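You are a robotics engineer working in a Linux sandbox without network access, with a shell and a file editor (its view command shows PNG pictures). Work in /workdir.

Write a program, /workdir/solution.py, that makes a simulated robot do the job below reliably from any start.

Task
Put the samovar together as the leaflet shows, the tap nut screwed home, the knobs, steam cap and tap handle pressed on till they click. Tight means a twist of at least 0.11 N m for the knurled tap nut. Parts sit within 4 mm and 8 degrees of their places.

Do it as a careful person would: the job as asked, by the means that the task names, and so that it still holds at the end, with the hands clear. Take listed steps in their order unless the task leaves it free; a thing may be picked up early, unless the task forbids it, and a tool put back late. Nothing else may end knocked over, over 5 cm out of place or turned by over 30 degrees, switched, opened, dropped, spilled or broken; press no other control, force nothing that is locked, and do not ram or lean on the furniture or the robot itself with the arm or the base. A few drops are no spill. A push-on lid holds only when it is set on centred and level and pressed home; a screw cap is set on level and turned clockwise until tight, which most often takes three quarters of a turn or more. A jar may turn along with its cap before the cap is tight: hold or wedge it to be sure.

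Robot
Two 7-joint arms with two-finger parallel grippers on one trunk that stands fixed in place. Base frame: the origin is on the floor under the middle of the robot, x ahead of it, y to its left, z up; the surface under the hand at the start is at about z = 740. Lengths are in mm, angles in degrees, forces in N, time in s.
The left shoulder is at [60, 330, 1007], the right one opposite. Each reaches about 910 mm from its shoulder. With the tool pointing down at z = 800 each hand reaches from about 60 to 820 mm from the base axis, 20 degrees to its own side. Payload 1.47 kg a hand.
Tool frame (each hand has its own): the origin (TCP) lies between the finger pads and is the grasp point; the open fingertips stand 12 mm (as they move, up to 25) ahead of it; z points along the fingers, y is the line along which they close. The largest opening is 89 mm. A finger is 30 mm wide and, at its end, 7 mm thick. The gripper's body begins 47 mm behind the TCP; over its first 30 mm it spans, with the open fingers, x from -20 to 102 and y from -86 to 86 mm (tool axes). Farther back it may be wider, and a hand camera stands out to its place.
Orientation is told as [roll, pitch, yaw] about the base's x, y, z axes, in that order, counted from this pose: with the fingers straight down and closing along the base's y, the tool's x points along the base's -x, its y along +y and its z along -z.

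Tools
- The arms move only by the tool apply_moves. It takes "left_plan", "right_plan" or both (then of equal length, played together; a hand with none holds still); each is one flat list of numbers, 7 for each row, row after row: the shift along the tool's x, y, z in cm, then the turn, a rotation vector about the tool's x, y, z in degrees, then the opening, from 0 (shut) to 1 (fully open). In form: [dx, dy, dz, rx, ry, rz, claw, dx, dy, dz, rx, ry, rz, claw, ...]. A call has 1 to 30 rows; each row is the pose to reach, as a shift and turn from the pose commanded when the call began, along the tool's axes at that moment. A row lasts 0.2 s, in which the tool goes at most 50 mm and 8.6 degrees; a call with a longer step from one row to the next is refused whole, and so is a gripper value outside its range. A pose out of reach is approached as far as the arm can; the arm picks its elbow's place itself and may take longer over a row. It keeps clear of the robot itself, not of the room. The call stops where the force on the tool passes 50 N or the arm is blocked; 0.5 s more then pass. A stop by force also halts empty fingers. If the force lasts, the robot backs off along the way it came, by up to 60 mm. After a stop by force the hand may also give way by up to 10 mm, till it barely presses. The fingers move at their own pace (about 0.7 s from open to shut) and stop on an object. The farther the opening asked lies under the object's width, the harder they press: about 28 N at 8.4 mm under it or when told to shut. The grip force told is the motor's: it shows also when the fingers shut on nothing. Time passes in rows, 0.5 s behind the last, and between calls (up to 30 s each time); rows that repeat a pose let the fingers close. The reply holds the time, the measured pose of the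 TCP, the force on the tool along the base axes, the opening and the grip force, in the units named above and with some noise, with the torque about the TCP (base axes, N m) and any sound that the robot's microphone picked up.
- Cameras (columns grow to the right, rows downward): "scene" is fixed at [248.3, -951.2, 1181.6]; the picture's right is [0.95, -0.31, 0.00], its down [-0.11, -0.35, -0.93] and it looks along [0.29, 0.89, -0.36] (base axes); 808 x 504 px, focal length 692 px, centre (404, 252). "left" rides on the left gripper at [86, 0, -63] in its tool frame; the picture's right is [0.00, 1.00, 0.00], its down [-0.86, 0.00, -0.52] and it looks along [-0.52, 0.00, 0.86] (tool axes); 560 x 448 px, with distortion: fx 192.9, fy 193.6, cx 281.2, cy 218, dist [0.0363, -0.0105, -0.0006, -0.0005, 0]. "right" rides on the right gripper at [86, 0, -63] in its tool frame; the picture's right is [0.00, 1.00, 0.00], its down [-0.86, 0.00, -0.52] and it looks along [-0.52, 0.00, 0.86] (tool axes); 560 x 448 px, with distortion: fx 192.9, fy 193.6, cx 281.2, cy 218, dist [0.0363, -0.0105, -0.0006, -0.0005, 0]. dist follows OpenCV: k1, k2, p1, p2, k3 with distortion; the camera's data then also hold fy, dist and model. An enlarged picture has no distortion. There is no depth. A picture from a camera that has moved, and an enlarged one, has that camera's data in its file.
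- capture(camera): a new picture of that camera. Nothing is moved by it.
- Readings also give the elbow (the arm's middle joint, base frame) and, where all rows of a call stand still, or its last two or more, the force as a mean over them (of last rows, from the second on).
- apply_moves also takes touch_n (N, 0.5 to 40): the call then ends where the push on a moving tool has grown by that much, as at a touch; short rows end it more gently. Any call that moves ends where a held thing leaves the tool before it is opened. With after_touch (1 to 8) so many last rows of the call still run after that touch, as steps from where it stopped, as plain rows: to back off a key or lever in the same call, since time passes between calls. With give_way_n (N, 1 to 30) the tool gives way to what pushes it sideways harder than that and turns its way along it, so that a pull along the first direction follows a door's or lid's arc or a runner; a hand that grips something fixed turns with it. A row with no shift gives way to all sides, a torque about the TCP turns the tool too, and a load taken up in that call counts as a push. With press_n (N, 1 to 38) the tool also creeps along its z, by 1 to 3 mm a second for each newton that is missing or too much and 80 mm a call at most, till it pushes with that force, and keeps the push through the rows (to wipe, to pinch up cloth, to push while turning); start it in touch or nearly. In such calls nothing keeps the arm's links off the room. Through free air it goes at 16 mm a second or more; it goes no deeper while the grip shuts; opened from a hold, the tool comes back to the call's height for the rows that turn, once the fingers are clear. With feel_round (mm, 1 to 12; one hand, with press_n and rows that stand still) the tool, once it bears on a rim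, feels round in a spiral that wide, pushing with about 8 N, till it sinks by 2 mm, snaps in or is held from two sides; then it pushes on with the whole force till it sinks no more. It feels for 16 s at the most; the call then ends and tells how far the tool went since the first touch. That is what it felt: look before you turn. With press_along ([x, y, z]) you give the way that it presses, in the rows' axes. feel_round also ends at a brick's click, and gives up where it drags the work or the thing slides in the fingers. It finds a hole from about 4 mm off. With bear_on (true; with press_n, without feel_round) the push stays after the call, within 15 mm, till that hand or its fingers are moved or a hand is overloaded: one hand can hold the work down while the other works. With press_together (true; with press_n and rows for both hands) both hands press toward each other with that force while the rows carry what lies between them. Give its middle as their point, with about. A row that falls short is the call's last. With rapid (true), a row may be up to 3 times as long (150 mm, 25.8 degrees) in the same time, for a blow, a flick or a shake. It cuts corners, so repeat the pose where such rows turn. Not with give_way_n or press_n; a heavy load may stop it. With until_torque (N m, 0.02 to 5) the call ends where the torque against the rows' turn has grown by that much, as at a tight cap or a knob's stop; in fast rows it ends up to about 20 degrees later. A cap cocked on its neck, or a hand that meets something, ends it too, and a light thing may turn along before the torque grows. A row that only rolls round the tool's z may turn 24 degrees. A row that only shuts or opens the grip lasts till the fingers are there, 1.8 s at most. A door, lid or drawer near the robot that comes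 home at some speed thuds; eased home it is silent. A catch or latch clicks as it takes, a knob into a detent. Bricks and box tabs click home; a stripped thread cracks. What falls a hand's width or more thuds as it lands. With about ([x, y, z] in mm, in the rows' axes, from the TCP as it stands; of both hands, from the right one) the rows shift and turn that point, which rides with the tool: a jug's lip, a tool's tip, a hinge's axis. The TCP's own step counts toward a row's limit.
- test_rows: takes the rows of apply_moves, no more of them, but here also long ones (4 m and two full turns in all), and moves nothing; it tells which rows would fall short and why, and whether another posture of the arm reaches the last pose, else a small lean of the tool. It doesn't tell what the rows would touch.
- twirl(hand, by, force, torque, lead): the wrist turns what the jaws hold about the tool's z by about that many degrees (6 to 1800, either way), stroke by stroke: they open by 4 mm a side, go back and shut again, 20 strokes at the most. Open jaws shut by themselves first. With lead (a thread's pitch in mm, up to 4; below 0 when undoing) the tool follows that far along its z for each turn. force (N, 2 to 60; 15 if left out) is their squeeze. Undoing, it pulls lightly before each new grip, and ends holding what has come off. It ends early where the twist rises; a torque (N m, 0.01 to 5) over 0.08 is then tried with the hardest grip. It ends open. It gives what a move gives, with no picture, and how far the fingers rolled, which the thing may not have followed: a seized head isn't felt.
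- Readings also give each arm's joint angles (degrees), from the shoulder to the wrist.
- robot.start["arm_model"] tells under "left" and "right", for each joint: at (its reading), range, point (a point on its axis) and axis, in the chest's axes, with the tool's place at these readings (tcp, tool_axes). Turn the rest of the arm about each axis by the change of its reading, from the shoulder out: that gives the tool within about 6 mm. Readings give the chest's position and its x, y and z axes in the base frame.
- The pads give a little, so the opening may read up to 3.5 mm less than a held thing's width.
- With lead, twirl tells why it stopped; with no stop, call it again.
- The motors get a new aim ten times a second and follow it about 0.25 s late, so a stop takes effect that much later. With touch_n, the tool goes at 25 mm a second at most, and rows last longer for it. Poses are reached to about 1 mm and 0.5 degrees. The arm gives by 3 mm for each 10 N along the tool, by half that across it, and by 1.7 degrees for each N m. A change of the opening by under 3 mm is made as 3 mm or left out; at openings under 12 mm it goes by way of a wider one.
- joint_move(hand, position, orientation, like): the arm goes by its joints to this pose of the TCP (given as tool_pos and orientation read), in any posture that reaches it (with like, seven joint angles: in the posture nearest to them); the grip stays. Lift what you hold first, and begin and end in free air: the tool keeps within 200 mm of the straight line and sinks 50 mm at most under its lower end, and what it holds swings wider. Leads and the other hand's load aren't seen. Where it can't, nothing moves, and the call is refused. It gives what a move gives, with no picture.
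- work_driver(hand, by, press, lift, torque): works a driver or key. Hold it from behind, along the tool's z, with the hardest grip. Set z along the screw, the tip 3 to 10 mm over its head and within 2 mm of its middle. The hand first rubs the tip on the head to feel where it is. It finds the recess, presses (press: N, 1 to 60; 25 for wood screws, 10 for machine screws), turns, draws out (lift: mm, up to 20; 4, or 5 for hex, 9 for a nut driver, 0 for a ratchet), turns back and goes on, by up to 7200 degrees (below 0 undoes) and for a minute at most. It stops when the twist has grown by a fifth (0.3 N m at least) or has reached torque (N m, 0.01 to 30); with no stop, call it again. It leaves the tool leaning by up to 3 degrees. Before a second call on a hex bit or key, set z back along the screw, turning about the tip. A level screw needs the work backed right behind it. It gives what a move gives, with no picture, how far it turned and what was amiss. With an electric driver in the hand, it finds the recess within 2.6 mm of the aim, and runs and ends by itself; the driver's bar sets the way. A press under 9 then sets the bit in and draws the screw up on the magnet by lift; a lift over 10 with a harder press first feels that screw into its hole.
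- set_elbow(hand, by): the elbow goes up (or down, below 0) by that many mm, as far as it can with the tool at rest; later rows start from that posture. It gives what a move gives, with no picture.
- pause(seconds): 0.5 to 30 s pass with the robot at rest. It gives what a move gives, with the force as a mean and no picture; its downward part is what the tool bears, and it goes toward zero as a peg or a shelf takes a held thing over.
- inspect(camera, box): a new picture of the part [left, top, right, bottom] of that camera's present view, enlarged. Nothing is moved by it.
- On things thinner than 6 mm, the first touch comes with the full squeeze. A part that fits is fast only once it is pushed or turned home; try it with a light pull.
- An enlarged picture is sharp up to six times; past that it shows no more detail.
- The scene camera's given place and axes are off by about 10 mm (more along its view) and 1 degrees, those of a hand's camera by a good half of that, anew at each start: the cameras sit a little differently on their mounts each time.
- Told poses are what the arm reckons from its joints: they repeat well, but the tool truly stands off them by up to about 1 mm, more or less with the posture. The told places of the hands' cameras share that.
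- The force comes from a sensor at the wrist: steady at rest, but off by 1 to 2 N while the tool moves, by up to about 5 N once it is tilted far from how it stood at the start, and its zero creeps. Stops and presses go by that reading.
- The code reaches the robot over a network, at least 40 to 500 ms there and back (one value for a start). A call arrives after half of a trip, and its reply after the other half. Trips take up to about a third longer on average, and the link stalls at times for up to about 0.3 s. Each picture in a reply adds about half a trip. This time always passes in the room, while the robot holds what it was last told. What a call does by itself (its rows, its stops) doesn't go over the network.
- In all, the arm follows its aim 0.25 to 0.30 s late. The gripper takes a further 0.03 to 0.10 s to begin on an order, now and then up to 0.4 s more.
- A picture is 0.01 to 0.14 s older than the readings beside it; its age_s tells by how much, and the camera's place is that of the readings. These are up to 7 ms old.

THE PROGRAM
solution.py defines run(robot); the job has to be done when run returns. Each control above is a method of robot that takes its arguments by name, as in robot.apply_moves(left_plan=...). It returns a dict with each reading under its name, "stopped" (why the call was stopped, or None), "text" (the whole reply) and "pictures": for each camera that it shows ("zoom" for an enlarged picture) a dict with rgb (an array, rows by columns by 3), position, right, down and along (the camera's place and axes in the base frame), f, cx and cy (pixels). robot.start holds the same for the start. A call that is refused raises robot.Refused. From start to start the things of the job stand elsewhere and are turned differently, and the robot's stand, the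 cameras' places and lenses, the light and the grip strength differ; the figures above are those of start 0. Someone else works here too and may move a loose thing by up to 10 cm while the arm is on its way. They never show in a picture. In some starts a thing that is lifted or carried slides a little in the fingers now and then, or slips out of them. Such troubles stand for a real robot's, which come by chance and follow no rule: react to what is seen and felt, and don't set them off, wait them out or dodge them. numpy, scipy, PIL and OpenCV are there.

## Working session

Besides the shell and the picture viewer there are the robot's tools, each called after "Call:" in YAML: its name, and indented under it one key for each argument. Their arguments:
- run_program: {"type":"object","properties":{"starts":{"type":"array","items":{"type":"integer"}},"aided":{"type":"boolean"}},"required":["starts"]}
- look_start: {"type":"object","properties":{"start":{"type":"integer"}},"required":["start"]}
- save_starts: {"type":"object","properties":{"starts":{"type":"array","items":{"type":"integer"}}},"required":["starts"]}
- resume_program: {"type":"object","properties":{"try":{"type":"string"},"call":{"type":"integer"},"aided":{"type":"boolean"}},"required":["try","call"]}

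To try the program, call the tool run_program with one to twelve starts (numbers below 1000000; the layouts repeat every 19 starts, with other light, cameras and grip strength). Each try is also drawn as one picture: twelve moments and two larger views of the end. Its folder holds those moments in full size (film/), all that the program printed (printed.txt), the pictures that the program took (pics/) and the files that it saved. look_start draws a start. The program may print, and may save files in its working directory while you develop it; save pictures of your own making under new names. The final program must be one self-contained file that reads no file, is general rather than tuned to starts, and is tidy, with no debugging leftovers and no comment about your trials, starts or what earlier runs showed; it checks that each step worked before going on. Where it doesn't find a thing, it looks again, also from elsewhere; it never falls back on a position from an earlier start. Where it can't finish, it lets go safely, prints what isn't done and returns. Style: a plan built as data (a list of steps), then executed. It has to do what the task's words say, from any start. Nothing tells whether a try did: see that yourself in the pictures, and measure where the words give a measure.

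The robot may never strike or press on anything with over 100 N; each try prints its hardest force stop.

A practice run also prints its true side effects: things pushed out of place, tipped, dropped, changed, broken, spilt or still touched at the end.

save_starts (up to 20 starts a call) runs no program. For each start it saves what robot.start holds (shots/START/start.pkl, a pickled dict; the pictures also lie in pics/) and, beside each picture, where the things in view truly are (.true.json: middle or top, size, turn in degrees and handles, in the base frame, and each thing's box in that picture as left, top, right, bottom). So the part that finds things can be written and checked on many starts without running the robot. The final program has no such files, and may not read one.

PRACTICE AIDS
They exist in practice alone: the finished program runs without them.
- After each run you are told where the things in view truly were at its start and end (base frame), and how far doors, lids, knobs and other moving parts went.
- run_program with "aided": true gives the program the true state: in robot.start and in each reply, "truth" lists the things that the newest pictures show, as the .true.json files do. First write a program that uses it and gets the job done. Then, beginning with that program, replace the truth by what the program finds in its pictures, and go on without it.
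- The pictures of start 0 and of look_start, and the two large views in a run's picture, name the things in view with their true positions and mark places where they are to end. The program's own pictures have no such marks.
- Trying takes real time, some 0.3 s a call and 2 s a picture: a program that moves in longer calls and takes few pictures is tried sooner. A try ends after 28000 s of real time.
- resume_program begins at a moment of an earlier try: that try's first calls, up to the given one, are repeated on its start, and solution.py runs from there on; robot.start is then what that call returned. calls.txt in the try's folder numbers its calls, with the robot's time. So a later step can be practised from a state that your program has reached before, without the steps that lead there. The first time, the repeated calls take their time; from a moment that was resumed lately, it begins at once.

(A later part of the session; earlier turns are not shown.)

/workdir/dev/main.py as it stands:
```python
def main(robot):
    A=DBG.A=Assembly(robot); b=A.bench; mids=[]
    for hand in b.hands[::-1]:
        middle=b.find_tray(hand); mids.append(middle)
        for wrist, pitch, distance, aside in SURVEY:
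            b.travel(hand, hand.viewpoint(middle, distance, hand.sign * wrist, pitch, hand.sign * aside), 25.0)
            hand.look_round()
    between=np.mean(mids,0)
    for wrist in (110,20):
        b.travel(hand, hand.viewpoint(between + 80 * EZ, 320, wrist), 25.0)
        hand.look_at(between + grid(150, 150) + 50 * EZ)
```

Call:
run_program:
  starts: [42,43,44,45,49,51,53,54,56,39]
  aided: true

```text
start 42: the program ran to its end; ended at 1124 s after 599 calls; force stops 0; side effects: none; picture: runs/016_start42/film.png
truly, at the start (base frame, mm): samovar body middle [397.0, -98.0, 815.0], turned -91.0 degrees; copper drip bowl middle [435.0, -341.0, 757.0], turned 92.0 degrees; tap cone middle [429.0, -485.0, 767.0], turned -2.0 degrees; wooden handle grip middle [284.0, -403.0, 753.0], turned 6.0 degrees; wooden handle grip middle [284.0, -315.0, 753.0], turned 134.0 degrees; copper fire tube middle [462.0, 136.0, 814.0], turned -22.0 degrees; charcoal basket middle [505.0, -285.0, 782.0], turned -90.0 degrees; samovar lid middle [369.0, 291.0, 759.0], turned -94.0 degrees; samovar crown middle [359.0, 156.0, 765.0], turned -94.0 degrees; china teapot middle [515.0, 270.0, 779.0], turned -94.0 degrees; tea strainer middle [525.0, -361.0, 766.0], turned -25.0 degrees; china teapot lid middle [505.0, -460.0, 759.0], turned -90.0 degrees; knurled tap nut middle [317.0, -496.0, 750.0], turned -33.0 degrees; tap handle middle [333.0, -420.0, 751.0], turned 114.0 degrees; black lid knob middle [380.0, -280.0, 755.0], turned -90.0 degrees; black lid knob middle [372.0, -347.0, 755.0], turned -17.0 degrees
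truly, at the end (base frame, mm): samovar body middle [397.0, -96.0, 815.0], turned -91.0 degrees; copper drip bowl middle [308.0, -95.0, 759.0], turned 137.0 degrees; tap cone middle [332.0, -96.0, 829.0], turned 57.0 degrees; wooden handle grip middle [449.0, -201.0, 870.0], turned 89.0 degrees; copper fire tube middle [451.0, -97.0, 862.0], turned -46.0 degrees; charcoal basket middle [451.0, -97.0, 908.0], turned -59.0 degrees; samovar lid middle [451.0, -96.0, 899.0], turned -91.0 degrees; samovar crown middle [451.0, -97.0, 941.0], turned -121.0 degrees; china teapot middle [451.0, -98.0, 987.0], turned -90.0 degrees; tea strainer middle [451.0, -96.0, 1008.0], turned 4.0 degrees; china teapot lid middle [451.0, -95.0, 1039.0], turned -42.0 degrees; knurled tap nut middle [332.0, -96.0, 826.0], turned 44.0 degrees; tap handle middle [332.0, -96.0, 863.0], turned 89.0 degrees; black lid knob middle [452.0, -44.0, 908.0], turned -81.0 degrees; black lid knob middle [450.0, -148.0, 908.0], turned 42.0 degrees; copper steam cap middle [401.0, -95.0, 904.0], turned -82.0 degrees
Trouble: the fingers missed the tap handle
Trouble: the fingers missed the tap handle
The samovar is put together.

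start 43: the program ran to its end; ended at 869 s after 458 calls; force stops 0; side effects: none; picture: runs/016_start43/film.png
truly, at the start (base frame, mm): samovar body middle [409.0, 104.0, 815.0], turned -94.0 degrees; copper drip bowl middle [442.0, -180.0, 757.0], turned -90.0 degrees; tap cone middle [347.0, -239.0, 767.0], turned -31.0 degrees; wooden handle grip middle [315.0, -130.0, 754.0], turned -90.0 degrees; wooden handle grip middle [315.0, -185.0, 754.0], turned -90.0 degrees; copper fire tube middle [433.0, 296.0, 814.0], turned -96.0 degrees; charcoal basket middle [504.0, -115.0, 782.0], turned 82.0 degrees; samovar lid middle [348.0, 440.0, 759.0], turned -90.0 degrees; samovar crown middle [348.0, 305.0, 765.0], turned -90.0 degrees; china teapot middle [511.0, 457.0, 779.0], turned 170.0 degrees; tea strainer middle [505.0, -220.0, 766.0], turned -90.0 degrees; china teapot lid middle [485.0, -313.0, 759.0], turned -69.0 degrees; knurled tap nut middle [295.0, -346.0, 750.0], turned 76.0 degrees; tap handle middle [361.0, -313.0, 751.0], turned -36.0 degrees; black lid knob middle [274.0, -234.0, 755.0], turned -50.0 degrees; black lid knob middle [380.0, -185.0, 755.0], turned -90.0 degrees
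truly, at the end (base frame, mm): samovar body middle [410.0, 104.0, 815.0], turned -95.0 degrees; copper drip bowl middle [322.0, 112.0, 759.0], turned -93.0 degrees; tap cone middle [346.0, 109.0, 829.0], turned -1.0 degrees; wooden handle grip middle [475.0, 204.0, 870.0], turned -95.0 degrees; wooden handle grip middle [458.0, -4.0, 870.0], turned -94.0 degrees; copper fire tube middle [463.0, 101.0, 862.0], turned -127.0 degrees; charcoal basket middle [463.0, 101.0, 908.0], turned 101.0 degrees; samovar lid middle [463.0, 101.0, 899.0], turned -95.0 degrees; samovar crown middle [463.0, 101.0, 941.0], turned -110.0 degrees; china teapot middle [462.0, 102.0, 987.0], turned -95.0 degrees; tea strainer middle [463.0, 103.0, 1008.0], turned -52.0 degrees; china teapot lid middle [464.0, 103.0, 1039.0], turned -30.0 degrees; knurled tap nut middle [346.0, 109.0, 826.0], turned 98.0 degrees; tap handle middle [346.0, 109.0, 863.0], turned 86.0 degrees; black lid knob middle [458.0, 49.0, 908.0], turned -30.0 degrees; black lid knob middle [467.0, 153.0, 908.0], turned -58.0 degrees
The samovar is put together.

start 44: the program ran to its end; ended at 963 s after 477 calls; force stops 0; side effects: none; picture: runs/016_start44/film.png
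truly, at the start (base frame, mm): samovar body middle [398.0, -53.0, 815.0], turned -82.0 degrees; copper drip bowl middle [443.0, -334.0, 757.0], turned -93.0 degrees; tap cone middle [430.0, -496.0, 767.0], turned -161.0 degrees; wooden handle grip middle [319.0, -276.0, 754.0], turned -93.0 degrees; wooden handle grip middle [316.0, -350.0, 753.0], turned 76.0 degrees; copper fire tube middle [424.0, 160.0, 814.0], turned -1.0 degrees; charcoal basket middle [534.0, -300.0, 782.0], turned 51.0 degrees; samovar lid middle [334.0, 288.0, 759.0], turned -89.0 degrees; samovar crown middle [312.0, 142.0, 765.0], turned -156.0 degrees; china teapot middle [504.0, 241.0, 779.0], turned 0.0 degrees; tea strainer middle [503.0, -377.0, 766.0], turned -93.0 degrees; china teapot lid middle [517.0, -495.0, 759.0], turned -9.0 degrees; knurled tap nut middle [503.0, -436.0, 750.0], turned 178.0 degrees; tap handle middle [398.0, -448.0, 751.0], turned 20.0 degrees; black lid knob middle [267.0, -479.0, 755.0], turned 125.0 degrees; black lid knob middle [387.0, -359.0, 755.0], turned -174.0 degrees
truly, at the end (base frame, mm): samovar body middle [399.0, -54.0, 815.0], turned -82.0 degrees; copper drip bowl middle [311.0, -66.0, 759.0], turned -40.0 degrees; tap cone middle [335.0, -63.0, 829.0], turned -92.0 degrees; wooden handle grip middle [440.0, 57.0, 870.0], turned -83.0 degrees; wooden handle grip middle [466.0, -149.0, 870.0], turned 98.0 degrees; copper fire tube middle [452.0, -46.0, 862.0], turned -15.0 degrees; charcoal basket middle [452.0, -46.0, 908.0], turned 76.0 degrees; samovar lid middle [452.0, -45.0, 899.0], turned -81.0 degrees; samovar crown middle [452.0, -45.0, 941.0], turned -178.0 degrees; china teapot middle [452.0, -46.0, 987.0], turned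 -81.0 degrees; tea strainer middle [452.0, -44.0, 1008.0], turned -44.0 degrees; china teapot lid middle [452.0, -44.0, 1039.0], turned 44.0 degrees; knurled tap nut middle [335.0, -62.0, 826.0], turned -128.0 degrees; tap handle middle [335.0, -63.0, 863.0], turned 96.0 degrees; black lid knob middle [460.0, -96.0, 908.0], turned 147.0 degrees; black lid knob middle [444.0, 7.0, 908.0], turned -131.0 degrees
The samovar is put together.

start 45: the program ran to its end; ended at 806 s after 448 calls; force stops 0; side effects: none; picture: runs/016_start45/film.png
truly, at the start (base frame, mm): samovar body middle [475.0, -24.0, 815.0], turned -102.0 degrees; copper drip bowl middle [478.0, -416.0, 757.0], turned 14.0 degrees; tap cone middle [501.0, -277.0, 767.0], turned -30.0 degrees; wooden handle grip middle [365.0, -230.0, 754.0], turned -90.0 degrees; wooden handle grip middle [466.0, -355.0, 753.0], turned 89.0 degrees; copper fire tube middle [575.0, 211.0, 814.0], turned 170.0 degrees; charcoal basket middle [555.0, -235.0, 782.0], turned -90.0 degrees; samovar lid middle [426.0, 342.0, 759.0], turned -87.0 degrees; samovar crown middle [383.0, 198.0, 765.0], turned -132.0 degrees; china teapot middle [574.0, 340.0, 779.0], turned -87.0 degrees; tea strainer middle [555.0, -320.0, 766.0], turned -90.0 degrees; china teapot lid middle [574.0, -414.0, 759.0], turned 180.0 degrees; knurled tap nut middle [343.0, -386.0, 750.0], turned 70.0 degrees; tap handle middle [354.0, -436.0, 751.0], turned 172.0 degrees; black lid knob middle [286.0, -383.0, 751.0], turned 166.0 degrees; black lid knob middle [405.0, -390.0, 755.0], turned 70.0 degrees
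truly, at the end (base frame, mm): samovar body middle [475.0, -23.0, 815.0], turned -102.0 degrees; copper drip bowl middle [387.0, -4.0, 759.0], turned 77.0 degrees; tap cone middle [411.0, -10.0, 829.0], turned -2.0 degrees; wooden handle grip middle [550.0, 67.0, 870.0], turned -102.0 degrees; wooden handle grip middle [507.0, -137.0, 870.0], turned 77.0 degrees; copper fire tube middle [526.0, -35.0, 862.0], turned 144.0 degrees; charcoal basket middle [527.0, -34.0, 908.0], turned -75.0 degrees; samovar lid middle [527.0, -35.0, 899.0], turned -101.0 degrees; samovar crown middle [527.0, -34.0, 941.0], turned -158.0 degrees; china teapot middle [527.0, -35.0, 987.0], turned -100.0 degrees; tea strainer middle [527.0, -34.0, 1008.0], turned -60.0 degrees; china teapot lid middle [528.0, -33.0, 1039.0], turned -144.0 degrees; knurled tap nut middle [411.0, -10.0, 826.0], turned 121.0 degrees; tap handle middle [411.0, -10.0, 863.0], turned -102.0 degrees; black lid knob middle [518.0, -86.0, 908.0], turned -126.0 degrees; black lid knob middle [537.0, 16.0, 908.0], turned 72.0 degrees
The samovar is put together.

start 49: the program ran to its end; ended at 1024 s after 531 calls; force stops 0; side effects: none; picture: runs/016_start49/film.png
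truly, at the start (base frame, mm): samovar body middle [610.0, -19.0, 815.0], turned 174.0 degrees; copper drip bowl middle [592.0, -280.0, 757.0], turned -90.0 degrees; tap cone middle [471.0, -454.0, 767.0], turned 119.0 degrees; wooden handle grip middle [465.0, -230.0, 754.0], turned -90.0 degrees; wooden handle grip middle [465.0, -285.0, 754.0], turned -90.0 degrees; copper fire tube middle [610.0, 196.0, 814.0], turned -59.0 degrees; charcoal basket middle [657.0, -257.0, 782.0], turned 72.0 degrees; samovar lid middle [498.0, 340.0, 759.0], turned -90.0 degrees; samovar crown middle [449.0, 183.0, 765.0], turned 3.0 degrees; china teapot middle [665.0, 340.0, 779.0], turned -32.0 degrees; tea strainer middle [655.0, -320.0, 766.0], turned -90.0 degrees; china teapot lid middle [655.0, -410.0, 759.0], turned -90.0 degrees; knurled tap nut middle [461.0, -324.0, 750.0], turned 47.0 degrees; tap handle middle [536.0, -337.0, 751.0], turned 139.0 degrees; black lid knob middle [387.0, -328.0, 751.0], turned 141.0 degrees; black lid knob middle [579.0, -356.0, 755.0], turned 12.0 degrees
truly, at the end (base frame, mm): samovar body middle [610.0, -18.0, 815.0], turned 174.0 degrees; copper drip bowl middle [619.0, 71.0, 759.0], turned 28.0 degrees; tap cone middle [616.0, 46.0, 829.0], turned 161.0 degrees; wooden handle grip middle [707.0, -82.0, 870.0], turned 174.0 degrees; wooden handle grip middle [500.0, -58.0, 870.0], turned -6.0 degrees; copper fire tube middle [604.0, -71.0, 862.0], turned -79.0 degrees; charcoal basket middle [604.0, -72.0, 908.0], turned 87.0 degrees; samovar lid middle [603.0, -71.0, 899.0], turned 174.0 degrees; samovar crown middle [603.0, -71.0, 941.0], turned -19.0 degrees; china teapot middle [602.0, -71.0, 987.0], turned 174.0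 degrees; tea strainer middle [603.0, -70.0, 1008.0], turned -66.0 degrees; china teapot lid middle [603.0, -70.0, 1039.0], turned -50.0 degrees; knurled tap nut middle [616.0, 47.0, 826.0], turned 18.0 degrees; tap handle middle [616.0, 46.0, 863.0], turned 175.0 degrees; black lid knob middle [551.0, -66.0, 908.0], turned 157.0 degrees; black lid knob middle [655.0, -76.0, 908.0], turned 27.0 degrees
Trouble: the place of the drip bowl is not to be seen
The samovar is put together.

start 51: the program ran to its end; ended at 453 s after 198 calls; force stops 2, the hardest at 69 N; side effects: none; picture: runs/016_start51/film.png
truly, at the start (base frame, mm): samovar body middle [462.0, 75.0, 815.0], turned 82.0 degrees; copper drip bowl middle [488.0, -175.0, 757.0], turned -90.0 degrees; tap cone middle [482.0, -283.0, 767.0], turned 9.0 degrees; wooden handle grip middle [321.0, -273.0, 753.0], turned -6.0 degrees; wooden handle grip middle [393.0, -282.0, 753.0], turned 5.0 degrees; copper fire tube middle [565.0, 308.0, 814.0], turned -175.0 degrees; charcoal basket middle [569.0, -141.0, 782.0], turned 146.0 degrees; samovar lid middle [399.0, 417.0, 759.0], turned -87.0 degrees; samovar crown middle [365.0, 282.0, 765.0], turned 168.0 degrees; china teapot middle [576.0, 396.0, 779.0], turned 3.0 degrees; tea strainer middle [551.0, -215.0, 766.0], turned -90.0 degrees; china teapot lid middle [552.0, -305.0, 759.0], turned -90.0 degrees; knurled tap nut middle [348.0, -342.0, 750.0], turned -123.0 degrees; tap handle middle [343.0, -200.0, 751.0], turned 40.0 degrees; black lid knob middle [320.0, -123.0, 755.0], turned 72.0 degrees; black lid knob middle [466.0, -319.0, 755.0], turned 15.0 degrees
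truly, at the end (base frame, mm): samovar body middle [458.0, 72.0, 815.0], turned 81.0 degrees; copper drip bowl middle [544.0, 80.0, 763.0], turned 178.0 degrees; tap cone middle [482.0, -283.0, 767.0], turned 9.0 degrees; wooden handle grip middle [323.0, -273.0, 753.0], turned -6.0 degrees; wooden handle grip middle [395.0, -282.0, 753.0], turned 5.0 degrees; copper fire tube middle [565.0, 308.0, 814.0], turned -175.0 degrees; charcoal basket middle [569.0, -141.0, 782.0], turned 146.0 degrees; samovar lid middle [399.0, 417.0, 759.0], turned -87.0 degrees; samovar crown middle [365.0, 282.0, 765.0], turned 168.0 degrees; china teapot middle [576.0, 396.0, 779.0], turned 3.0 degrees; tea strainer middle [551.0, -215.0, 766.0], turned -90.0 degrees; china teapot lid middle [552.0, -305.0, 759.0], turned -90.0 degrees; knurled tap nut middle [348.0, -342.0, 750.0], turned -123.0 degrees; tap handle middle [343.0, -200.0, 751.0], turned 40.0 degrees; black lid knob middle [320.0, -123.0, 755.0], turned 72.0 degrees; black lid knob middle [466.0, -319.0, 755.0], turned 15.0 degrees
Trouble: the place of the drip bowl is not to be seen
Trouble: the drip bowl is no longer where it was
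Trouble: the drip bowl is no longer where it was
Trouble: the left hand was stopped in row 3 (left hand): the force on the tool changed by as much as was asked; the commanded pose now lies on the row's line, as far along as the tool got
Trouble: the left hand was stopped in row 3 (left hand): the force on the tool changed by as much as was asked; the commanded pose now lies on the row's line, as far along as the tool got
Trouble: the left hand was stopped in row 3 (left hand): the force on the tool changed by as much as was asked; the commanded pose now lies on the row's line, as far along as the tool got
Trouble: the left hand was stopped in row 3 (left hand): the force on the tool changed by as much as was asked; the commanded pose now lies on the row's line, as far along as the tool got
Trouble: the left hand was stopped in row 3 (left hand): the force on the tool changed by as much as was asked; the commanded pose now lies on the row's line, as far along as the tool got
Trouble: the left hand was stopped in row 3 (left hand): the force on the tool changed by as much as was asked; the commanded pose now lies on the row's line, as far along as the tool got
Trouble: the left hand was stopped in row 3 (left hand): the force on the tool changed by as much as was asked; the commanded pose now lies on the row's line, as far along as the tool got
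Trouble: the left hand was stopped in row 3 (left hand): the force on the tool changed by as much as was asked; the commanded pose now lies on the row's line, as far along as the tool got
Trouble: the left hand was stopped in row 3 (left hand): the force on the tool changed by as much as was asked; the commanded pose now lies on the row's line, as far along as the tool got
Given up: the left hand was stopped in row 3 (left hand): the force on the tool changed by as much as was asked; the commanded pose now lies on the row's line, as far along as the tool got.  Not done: drip bowl, tap cone, tap nut, tap handle, grip, grip, fire tube, basket, lid, steam cap, knob, knob, crown, teapot, strainer, teapot lid.

start 53: the program ran to its end; ended at 992 s after 528 calls; force stops 0; side effects: none; picture: runs/016_start53/film.png
truly, at the start (base frame, mm): samovar body middle [410.0, -2.0, 815.0], turned -89.0 degrees; copper drip bowl middle [442.0, -230.0, 757.0], turned -90.0 degrees; tap cone middle [432.0, -399.0, 767.0], turned 97.0 degrees; wooden handle grip middle [241.0, -193.0, 749.0], turned -30.0 degrees; wooden handle grip middle [315.0, -235.0, 754.0], turned -90.0 degrees; copper fire tube middle [537.0, 252.0, 814.0], turned 64.0 degrees; charcoal basket middle [505.0, -185.0, 782.0], turned -90.0 degrees; samovar lid middle [359.0, 426.0, 759.0], turned 55.0 degrees; samovar crown middle [329.0, 252.0, 765.0], turned 68.0 degrees; china teapot middle [507.0, 388.0, 779.0], turned -93.0 degrees; tea strainer middle [505.0, -270.0, 766.0], turned -90.0 degrees; china teapot lid middle [505.0, -360.0, 759.0], turned -90.0 degrees; knurled tap nut middle [310.0, -349.0, 750.0], turned -5.0 degrees; tap handle middle [445.0, -325.0,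 751.0], turned 156.0 degrees; black lid knob middle [374.0, -198.0, 755.0], turned -64.0 degrees; black lid knob middle [306.0, -275.0, 755.0], turned 162.0 degrees
truly, at the end (base frame, mm): samovar body middle [410.0, -2.0, 815.0], turned -90.0 degrees; copper drip bowl middle [321.0, -3.0, 759.0], turned -44.0 degrees; tap cone middle [345.0, -2.0, 829.0], turned 156.0 degrees; wooden handle grip middle [462.0, 103.0, 870.0], turned 90.0 degrees; wooden handle grip middle [465.0, -106.0, 870.0], turned -90.0 degrees; copper fire tube middle [464.0, -1.0, 862.0], turned 30.0 degrees; charcoal basket middle [465.0, 0.0, 908.0], turned -61.0 degrees; samovar lid middle [464.0, 0.0, 899.0], turned -88.0 degrees; samovar crown middle [465.0, 0.0, 941.0], turned 33.0 degrees; china teapot middle [464.0, 0.0, 987.0], turned -87.0 degrees; tea strainer middle [465.0, 0.0, 1008.0], turned -61.0 degrees; china teapot lid middle [466.0, 1.0, 1039.0], turned -42.0 degrees; knurled tap nut middle [345.0, -2.0, 826.0], turned 35.0 degrees; tap handle middle [345.0, -2.0, 863.0], turned -90.0 degrees; black lid knob middle [461.0, 52.0, 908.0], turned -61.0 degrees; black lid knob middle [466.0, -52.0, 908.0], turned 161.0 degrees
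Trouble: the basket slipped out of the fingers
The samovar is put together.

start 54: the program ran to its end; ended at 1051 s after 509 calls; force stops 0; side effects: none; picture: runs/016_start54/film.png
truly, at the start (base frame, mm): samovar body middle [457.0, 80.0, 815.0], turned 96.0 degrees; copper drip bowl middle [473.0, -172.0, 757.0], turned 132.0 degrees; tap cone middle [407.0, -208.0, 767.0], turned 80.0 degrees; wooden handle grip middle [342.0, -104.0, 753.0], turned 115.0 degrees; wooden handle grip middle [337.0, -222.0, 753.0], turned -102.0 degrees; copper fire tube middle [491.0, 300.0, 814.0], turned -20.0 degrees; charcoal basket middle [585.0, -116.0, 782.0], turned -61.0 degrees; samovar lid middle [400.0, 443.0, 759.0], turned -89.0 degrees; samovar crown middle [403.0, 308.0, 765.0], turned -89.0 degrees; china teapot middle [547.0, 437.0, 779.0], turned -89.0 degrees; tea strainer middle [555.0, -220.0, 766.0], turned -90.0 degrees; china teapot lid middle [561.0, -298.0, 759.0], turned 96.0 degrees; knurled tap nut middle [492.0, -253.0, 750.0], turned -144.0 degrees; tap handle middle [445.0, -335.0, 751.0], turned -106.0 degrees; black lid knob middle [289.0, -308.0, 751.0], turned -148.0 degrees; black lid knob middle [350.0, -306.0, 755.0], turned -30.0 degrees
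truly, at the end (base frame, mm): samovar body middle [457.0, 81.0, 815.0], turned 97.0 degrees; copper drip bowl middle [545.0, 91.0, 759.0], turned 152.0 degrees; tap cone middle [521.0, 88.0, 829.0], turned 111.0 degrees; wooden handle grip middle [416.0, -29.0, 870.0], turned 98.0 degrees; wooden handle grip middle [394.0, 178.0, 870.0], turned -84.0 degrees; copper fire tube middle [404.0, 75.0, 862.0], turned -50.0 degrees; charcoal basket middle [404.0, 74.0, 908.0], turned -29.0 degrees; samovar lid middle [404.0, 75.0, 899.0], turned 97.0 degrees; samovar crown middle [404.0, 75.0, 941.0], turned -126.0 degrees; china teapot middle [404.0, 76.0, 987.0], turned 97.0 degrees; tea strainer middle [405.0, 76.0, 1008.0], turned -58.0 degrees; china teapot lid middle [406.0, 76.0, 1039.0], turned 149.0 degrees; knurled tap nut middle [521.0, 88.0, 826.0], turned -121.0 degrees; tap handle middle [521.0, 88.0, 863.0], turned -83.0 degrees; black lid knob middle [398.0, 126.0, 908.0], turned -66.0 degrees; black lid knob middle [410.0, 23.0, 908.0], turned 57.0 degrees
Trouble: the teapot is no longer where it was
The samovar is put together.

start 56: the program ran to its end; ended at 1183 s after 568 calls; force stops 0; side effects: none; picture: runs/016_start56/film.png
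truly, at the start (base frame, mm): samovar body middle [416.0, -30.0, 815.0], turned -88.0 degrees; copper drip bowl middle [411.0, -291.0, 757.0], turned -2.0 degrees; tap cone middle [404.0, -449.0, 767.0], turned -136.0 degrees; wooden handle grip middle [315.0, -230.0, 754.0], turned -90.0 degrees; wooden handle grip middle [315.0, -285.0, 754.0], turned -90.0 degrees; copper fire tube middle [530.0, 189.0, 814.0], turned -94.0 degrees; charcoal basket middle [505.0, -235.0, 782.0], turned -90.0 degrees; samovar lid middle [353.0, 334.0, 759.0], turned -91.0 degrees; samovar crown middle [338.0, 183.0, 765.0], turned 45.0 degrees; china teapot middle [522.0, 345.0, 779.0], turned 145.0 degrees; tea strainer middle [505.0, -320.0, 766.0], turned -90.0 degrees; china teapot lid middle [505.0, -410.0, 759.0], turned -90.0 degrees; knurled tap nut middle [367.0, -355.0, 750.0], turned -112.0 degrees; tap handle middle [447.0, -381.0, 751.0], turned -113.0 degrees; black lid knob middle [245.0, -263.0, 751.0], turned -11.0 degrees; black lid knob middle [316.0, -406.0, 755.0], turned -143.0 degrees
truly, at the end (base frame, mm): samovar body middle [416.0, -29.0, 815.0], turned -89.0 degrees; copper drip bowl middle [327.0, -30.0, 759.0], turned 32.0 degrees; tap cone middle [351.0, -29.0, 829.0], turned -73.0 degrees; wooden handle grip middle [469.0, 76.0, 870.0], turned -89.0 degrees; wooden handle grip middle [470.0, -133.0, 870.0], turned -89.0 degrees; copper fire tube middle [469.0, -29.0, 862.0], turned -116.0 degrees; charcoal basket middle [469.0, -29.0, 908.0], turned -70.0 degrees; samovar lid middle [470.0, -28.0, 899.0], turned -90.0 degrees; samovar crown middle [470.0, -28.0, 941.0], turned 23.0 degrees; china teapot middle [470.0, -29.0, 987.0], turned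 -94.0 degrees; tea strainer middle [471.0, -29.0, 1008.0], turned -55.0 degrees; china teapot lid middle [471.0, -29.0, 1039.0], turned -49.0 degrees; knurled tap nut middle [351.0, -29.0, 826.0], turned -89.0 degrees; tap handle middle [351.0, -29.0, 863.0], turned 90.0 degrees; black lid knob middle [470.0, 24.0, 908.0], turned 65.0 degrees; black lid knob middle [470.0, -80.0, 908.0], turned -102.0 degrees
Trouble: the left hand fell short of its aim
Trouble: the left hand fell short of its aim
Trouble: the fingers missed the knob
Trouble: the left hand fell short of its aim
Trouble: the left hand fell short of its aim
Trouble: the left hand fell short of its aim
Trouble: the crown slipped out of the fingers
The samovar is put together.

start 39: the program ran to its end; ended at 1290 s after 695 calls; force stops 0; side effects: none; picture: runs/016_start39/film.png
truly, at the start (base frame, mm): samovar body middle [380.0, -29.0, 815.0], turned -98.0 degrees; copper drip bowl middle [442.0, -280.0, 757.0], turned -90.0 degrees; tap cone middle [346.0, -335.0, 767.0], turned -47.0 degrees; wooden handle grip middle [245.0, -462.0, 749.0], turned 171.0 degrees; wooden handle grip middle [425.0, -350.0, 753.0], turned 85.0 degrees; copper fire tube middle [529.0, 204.0, 814.0], turned -87.0 degrees; charcoal basket middle [487.0, -213.0, 782.0], turned 88.0 degrees; samovar lid middle [365.0, 336.0, 759.0], turned -87.0 degrees; samovar crown middle [401.0, 203.0, 765.0], turned 137.0 degrees; china teapot middle [512.0, 333.0, 779.0], turned -87.0 degrees; tea strainer middle [505.0, -320.0, 766.0], turned -90.0 degrees; china teapot lid middle [516.0, -392.0, 759.0], turned 79.0 degrees; knurled tap nut middle [338.0, -407.0, 750.0], turned -149.0 degrees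; tap handle middle [410.0, -423.0, 751.0], turned -11.0 degrees; black lid knob middle [250.0, -278.0, 751.0], turned -16.0 degrees; black lid knob middle [306.0, -329.0, 755.0], turned -53.0 degrees
truly, at the end (base frame, mm): samovar body middle [381.0, -28.0, 815.0], turned -98.0 degrees; copper drip bowl middle [293.0, -14.0, 760.0], turned -57.0 degrees; tap cone middle [317.0, -19.0, 829.0], turned 3.0 degrees; wooden handle grip middle [249.0, -458.0, 749.0], turned 178.0 degrees; wooden handle grip middle [451.0, 67.0, 870.0], turned -98.0 degrees; copper fire tube middle [529.0, 204.0, 814.0], turned -87.0 degrees; charcoal basket middle [487.0, -213.0, 782.0], turned 88.0 degrees; samovar lid middle [365.0, 336.0, 759.0], turned -87.0 degrees; samovar crown middle [401.0, 203.0, 765.0], turned 137.0 degrees; china teapot middle [512.0, 333.0, 779.0], turned -87.0 degrees; tea strainer middle [505.0, -320.0, 766.0], turned -90.0 degrees; china teapot lid middle [516.0, -392.0, 759.0], turned 79.0 degrees; knurled tap nut middle [317.0, -18.0, 826.0], turned -79.0 degrees; tap handle middle [317.0, -19.0, 863.0], turned 79.0 degrees; black lid knob middle [250.0, -278.0, 751.0], turned -16.0 degrees; black lid knob middle [306.0, -329.0, 755.0], turned -53.0 degrees
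Trouble: the grip is no longer where it was
Trouble: the grip does not go into its place
Trouble: the fingers missed the grip
Trouble: the fingers missed the grip
Trouble: the fingers missed the grip
Trouble: the fingers missed the grip
Trouble: the fingers missed the grip
Trouble: the fingers missed the grip
Trouble: the fingers missed the grip
Trouble: the fingers missed the grip
Trouble: the fingers missed the grip
Trouble: the fingers missed the grip
Trouble: the fingers missed the grip
Trouble: the fingers missed the grip
Given up: the fingers missed the grip.  Not done: grip, fire tube, basket, lid, steam cap, knob, knob, crown, teapot, strainer, teapot lid.
```

```bash
cd /workdir && wc -l src/* && cat build.py && ls runs | tail -30
```

```text
  277 src/a_geometry.py
   72 src/b_parts.py
  257 src/c_vision.py
  176 src/d_search.py
  190 src/e_hand.py
   81 src/f_plan.py
  246 src/g_bench.py
  204 src/h_grasp.py
  360 src/i_job.py
 1863 total
# build.py [clean] | [main.py [run_dir call]]
import sys,glob,pickle,base64,re
s=''.join(open(f).read() for f in sorted(glob.glob('/workdir/src/*.py'))); a=sys.argv[1:]
if a!=['clean']:
    s+=open('/workdir/dev/debug.py').read()
    if len(a)>1:
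        st=pickle.load(open(f'/workdir/runs/{a[1]}/rec.pkl','rb'))[0]
        for p in st['pictures'].values(): p['rgb']=p['rgb'].shape
        s+='STATE=%r,%r\n'%(base64.b64encode(open(f'/workdir/runs/{a[1]}/state{a[2]}.pkl','rb').read()),base64.b64encode(pickle.dumps(st)))
    if a: s+=open(a[0]).read()
compile(s,'solution.py','exec'); open('/workdir/solution.py','w').write(s)
013_start13
013_start19
013_start23
013_start27
013_start29
013_start33
014_start20
014_start21
014_start22
014_start31
015_start38
015_start39
015_start40
015_start41
015_start42
015_start46
015_start47
015_start48
015_start52
015_start55
016_start39
016_start42
016_start43
016_start44
016_start45
016_start49
016_start51
016_start53
016_start54
016_start56
```

```bash
cd /workdir && cat src/e_hand.py src/f_plan.py
```

```text
# ---------------------------------------------------------------- the hands

FINGERS_DOWN = np.diag([-1.0, 1.0, -1.0])
ROW_MM, ROW_DEGREES, MOST_ROWS = 42.0, 8.2, 26
WRIST_BACK, WRIST_OFFSET, ARM_SPAN, WRIST_LIMIT = 247.0, 76.0, (165.0, 636.0), 165.0
ELBOW_UP = [0, -35, 0, 120, 0, 90, 0]


class Trouble(Exception):
    """Something did not go as planned."""


class Hand:
    def __init__(self, robot, side):
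        self.robot, self.side = robot, side
        self.sign = 1 if side == "left" else -1
        self.reply = robot.start
        self.shoulder = np.add(robot.start["chest position"], robot.start["arm_model"][side]["point"][0])
        self.lens = robot.start["pictures"][side]
        white_housing = np.median(self.lens["rgb"][-50:-10, 200:360], axis=(0, 1))
        self.mount = Mount(inverse(self.tool) @ told_camera(self.lens), white_housing.mean() / white_housing)
        self.opening = FULL_OPENING
        self.held = self.hold = self.gap = None
        self.clicks = 0
        self.cramped, self.shunned = False, []

    def reading(self, name):
        return np.array(self.reply[f"{self.side}_{name}"], float)

    @property
    def tool(self):
        roll, pitch, yaw = self.reading("orientation")
        return pose(self.reading("tool_pos"), turn(EZ, yaw) @ turn(EY, pitch) @ turn(EX, roll) @ FINGERS_DOWN)

    @property
    def width(self):
        return float(self.reading("gripper_width"))

    @property
    def force(self):
        return self.reading("contact_force")

    def twist(self, point):
        """The torque on the tool about the upright through that point."""
        return (self.reading("wrist_torque") + np.cross(self.tool[:3, 3] - point, self.force) / 1000)[2]

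    def outward(self, tool):
        away = tool[:3, 3] - self.shoulder
        return unit(away - tool[:3, 2] * (away @ tool[:3, 2]))

    def wrist_angle(self, tool):
        """About where the last joint stands at that pose, counted about the tool's z."""
        return -heading(self.outward(tool) @ tool[:3, :3])

    def wrist(self, tool):
        return tool[:3, 3] - WRIST_BACK * tool[:3, 2] - WRIST_OFFSET * self.outward(tool)

    def strain(self, tool):
        """0 for a pose that the arm takes with ease, rising to infinity out of its reach."""
        arm, angle = self.wrist(tool) - self.shoulder, abs(self.wrist_angle(tool))
        span = np.linalg.norm(arm)
        room = min(span, 2 * np.linalg.norm(arm[:2])) - ARM_SPAN[0]
        if room < 0 or span > ARM_SPAN[1] or angle > WRIST_LIMIT:
            return np.inf
        straight = 40 - angle_between(tool[:3, 2], tool[:3, 3] - self.shoulder)
        missed = sum(np.abs(np.delete(difference(tool, aim), 2)).max() < 35 for aim in self.shunned)
        return (max(0, span - ARM_SPAN[1] + 25) / 10 + max(0, 55 - room) / 10
                + max(0, angle - 135) / 20 + max(0, straight) / 3 + 10 * missed)

    def least_height(self, tool):
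        """How high the tool has to pass that place, for the wrist to keep away from the shoulder."""
        arm = self.wrist(tool) - self.shoulder
        square = (ARM_SPAN[0] + 35) ** 2 - arm[:2] @ arm[:2]
        return tool[2, 3] - arm[2] + np.sqrt(square) if square > 0 else TABLE_Z

    def note(self, reply):
        self.reply = reply
        self.clicks += any(line.startswith("heard") and ("snap" in line or "click" in line)
                           for line in reply["text"].splitlines())
        if self.held:
            self.held.frame = self.tool @ self.hold
            if self.width < min(self.gap / 2, 5.0):
                lost, self.held = self.held, None
                lost.astray = True
                raise Trouble(f"the {lost.name} slipped out of the fingers")
        return reply["stopped"]

    def rows(self, tools):
        back = inverse(self.tool)
        return [float(value) for tool in tools for value in (
            *(back @ tool)[:3, 3] / 10, *rotvec((back @ tool)[:3, :3]), self.opening / FULL_OPENING)]

    def play(self, tools, **options):
        return self.note(self.robot.apply_moves(**{f"{self.side}_plan": self.rows(tools)}, **options))

    def move(self, *waypoints, rest=2, pace=1.0, **options):
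        """Go through the waypoints in straight lines; tells why the move was stopped, if it was."""
        tools, last = [], self.tool
        for waypoint in waypoints:
            step = difference(waypoint, last)
            count = int(max(np.linalg.norm(step[:3]) / ROW_MM, np.linalg.norm(step[3:]) / ROW_DEGREES) / pace) + 1
            tools += [nudged(last, step * (k + 1) / count) for k in range(count)]
            last = waypoint
        while tools:
            turned = [np.linalg.norm(difference(tool, self.tool)[3:]) > 165 for tool in tools[:MOST_ROWS]]
            count = turned.index(True) if any(turned) else len(turned)
            batch, tools = tools[:count], tools[count:]
            stopped = self.play(batch + batch[-1:] * (0 if tools else rest), **options)
            if stopped:
                return stopped
            if tools:
                tools.insert(0, batch[-1])
        return None

    def go(self, *waypoints, near=3.0, **options):
        """A move through free air, which has to end that near to its aim."""
        for way in (waypoints, waypoints[-1:]):
            stopped = self.move(*way, **options)
            if stopped:
                raise Trouble(f"the {self.side} hand was {stopped}")
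            if np.abs(difference(self.tool, way[-1])).max() < near:
                return
        self.cramped = True
        self.shunned.append(waypoints[-1])
        raise Trouble(f"the {self.side} hand fell short of its aim")

    @property
    def wound_up(self):
        return self.cramped or abs(self.reading("joint angles")[0]) > 120

    def unwind(self):
        """Lift the hand high, and take the arm to an easy posture by its joints."""
        rest, self.cramped = self.shoulder + [290, self.sign * 130, 110], False
        self.rise(rest[2] - self.tool[2, 3])
        if self.tool[2, 3] > rest[2] - 50:
            self.note(self.robot.joint_move(hand=self.side, position=rest.tolist(), like=ELBOW_UP,
                                            orientation=[0, 0, heading(self.shoulder - rest)]))

    def creep(self, height, force):
        """Go slowly up, or down if the height is negative, till the hand or its load meets that force."""
        return self.move(shifted(self.tool, height * EZ), touch_n=force, pace=0.1, rest=0)

    def rise(self, height):
        self.move(shifted(self.tool, height * EZ), pace=0.4, rest=1)

    def open_to(self, opening):
        self.opening = float(np.clip(opening, 0, FULL_OPENING))
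        self.play([self.tool])

    def way_to(self, goal):
        """Poses from here to the goal, with the wrist turning the way that its range allows."""
        start = self.tool
        joint = -self.sign * self.reading("joint angles")[6]
        now = joint + wrapped(self.wrist_angle(start) - joint)
        lean = rotvec(swing(start[:3, 2], goal[:3, 2]))
        roll = heading(goal[:3, 0] @ turn(lean, 1.0) @ start[:3, :3])
        roll += 360 * round((self.wrist_angle(goal) - now - roll) / 360)
        shift = goal[:3, 3] - start[:3, 3]
        count = int(max(np.linalg.norm(shift[:2]) / 30, np.hypot(roll, np.linalg.norm(lean)) / (ROW_DEGREES - 0.2))) + 1
        return [pose(start[:3, 3] + s * shift, turn(lean, s) @ start[:3, :3] @ turn(EZ, s * roll))
                for s in np.linspace(0, 1, count + 1)]

    def picture(self, box):
        return self.robot.inspect(camera=self.side, box=[int(round(v)) for v in box])["pictures"]["zoom"]

    def look_round(self):
        """The camera's whole view ahead of the fingers, twice enlarged."""
        boxes = [(x, y, x + 288, y + 230) for x, y in product((0, 272), (0, 120))]
        return View(stitched([self.picture(box) for box in boxes]), self.mount, self.width)

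    def look_at(self, points, margin=8.0):
        """An enlarged view that holds the points."""
        seen = local(self.tool @ self.mount.told @ self.mount.error, points)
        seen[:, 2] = np.maximum(seen[:, 2], 30)
        size = np.array(self.lens["rgb"].shape[1::-1])
        pixels = np.clip([self.lens["cx"], self.lens["cy"]] + self.lens["f"] * seen[:, :2] / seen[:, 2:], 0, size)
        extent = np.ptp(pixels, axis=0) + 2 * margin * self.lens["f"] / seen[:, 2].mean()
        half = size / 2 * np.clip((extent / size).max(), 1 / 6, 1)
        middle = np.clip((pixels.min(0) + pixels.max(0)) / 2, half, size - half)
        return View(self.picture([*(middle - half), *(middle + half)]), self.mount, self.width)

    def viewpoint(self, point, distance, wrist, pitch=10.0, aside=0.0):
        """The pose from which the camera looks down on a point, with the wrist about at that angle."""
        rotation = turn(EZ, heading(point - self.shoulder) + 180 - wrist) @ turn(EY, pitch) @ FINGERS_DOWN
        eye = point - rotation @ (distance * unit(np.array([-0.35, 0, 1])) + aside * EY)
        best, inward = pose(eye - rotation @ self.mount.told[:3, 3], rotation), unit((self.shoulder - point) * [1, 1, 0])
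        pull = min(range(-200, 400, 20), key=lambda pull: self.strain(shifted(best, pull * inward)) + abs(pull) / 25)
        return shifted(best, pull * inward)


# ---------------------------------------------------------------- the plan

ROUND = 15


@dataclass(frozen=True)
class Hold:
    """How a kind of part is gripped: across `width`, between the heights `low` and `high` on it.

    It looks the same after a turn by `symmetry`, and leans by `lies` when it rests on its tray.
    `lying` lists the ways to take it then, each as a cost, the pads' place along and beside its axis,
    the width between the pads and their turn from the axis.
    """
    width: float
    low: float
    high: float
    symmetry: int = ROUND
    lies: float = 0.0
    lying: tuple = ()


HOLDS = {
    "drip bowl": Hold(58, 18, 27),
    "tap cone": Hold(10, 26, 46),
    "tap nut": Hold(27, 1.5, 12),
    "tap handle": Hold(5.7, 20, 34, symmetry=180, lies=103,
                       lying=((0, 27, 0, 31.5, 0), (2, 19, 0, 31.5, 0), (2, 35, 0, 31.5, 0), (3, -5, 0, 17, 0))),
    "grip": Hold(18, 31, 31, lies=90,
                 lying=((0, 31, 0, 18, 0), (2, 19, 0, 18, 0), (2, 43, 0, 18, 0), (3, 31, -11, 62, 90), (3, 31, 11, 62, 90))),
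    "fire tube": Hold(42, 115, 140),
    "basket": Hold(12.8, 63.5, 74),
    "lid": Hold(52, 17, 30, symmetry=360),
    "steam cap": Hold(17, 1.5, 10),
    "knob": Hold(20, 5, 20),
    "crown": Hold(76, 20, 42),
    "teapot": Hold(54, 59, 70, symmetry=360),
    "strainer": Hold(53, 37, 45),
    "teapot lid": Hold(16.5, 15.5, 29),
}


@dataclass(frozen=True, eq=False)
class Step:
    """One part put in its place.

    seat is the part's place in the frame of the thing that it goes `on`.  The part comes down from
    `hover` mm above its seat, after a level move from `slide` if something hangs over the seat.
    A part that hides its seat is held `aside` for the look.  A part that has to be fastened rests
    `loose` mm above its seat until then.
    """
    part: str
    on: str
    seat: np.ndarray
    hover: float
    fasten: str = ""
    loose: float = 0.0
    slide: tuple = (0, 0, 0)
    aside: float = 0.0


ALONG_Y = turn(EX, -90)
PLAN = [
    Step("drip bowl", "body", pose(RING_AT + 5.8 * EZ), 7.5, slide=(0, -24, 0)),
    Step("tap cone", "body", pose(TAP_AT + 66 * EZ), 34),
    Step("tap nut", "tap cone", pose(14 * EZ), 47, fasten="screw", loose=6),
    Step("tap handle", "tap cone", pose(35 * EZ), 25, fasten="click", loose=1.5),
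    Step("grip", "body", pose((-FORK_X, -31, FORK_Z), ALONG_Y), 22),
    Step("grip", "body", pose((FORK_X, -31, FORK_Z), ALONG_Y), 22),
    Step("fire tube", "body", pose(52 * EZ), 20),
    Step("basket", "fire tube", pose(78 * EZ), 76),
    Step("lid", "body", pose(144 * EZ), 70, aside=95),
    Step("steam cap", "lid", pose((0, VENT_Y, BOSS_Z)), 21, fasten="click", loose=1),
    Step("knob", "lid", pose((-PIN_X, 0, BOSS_Z)), 21, fasten="click", loose=1),
    Step("knob", "lid", pose((PIN_X, 0, BOSS_Z)), 21, fasten="click", loose=1),
    Step("crown", "fire tube", pose(128 * EZ), 40),
    Step("teapot", "crown", pose(32 * EZ), 20, aside=70),
    Step("strainer", "teapot", pose(34 * EZ), 50),
    Step("teapot lid", "strainer", pose(38 * EZ), 26),
]
```

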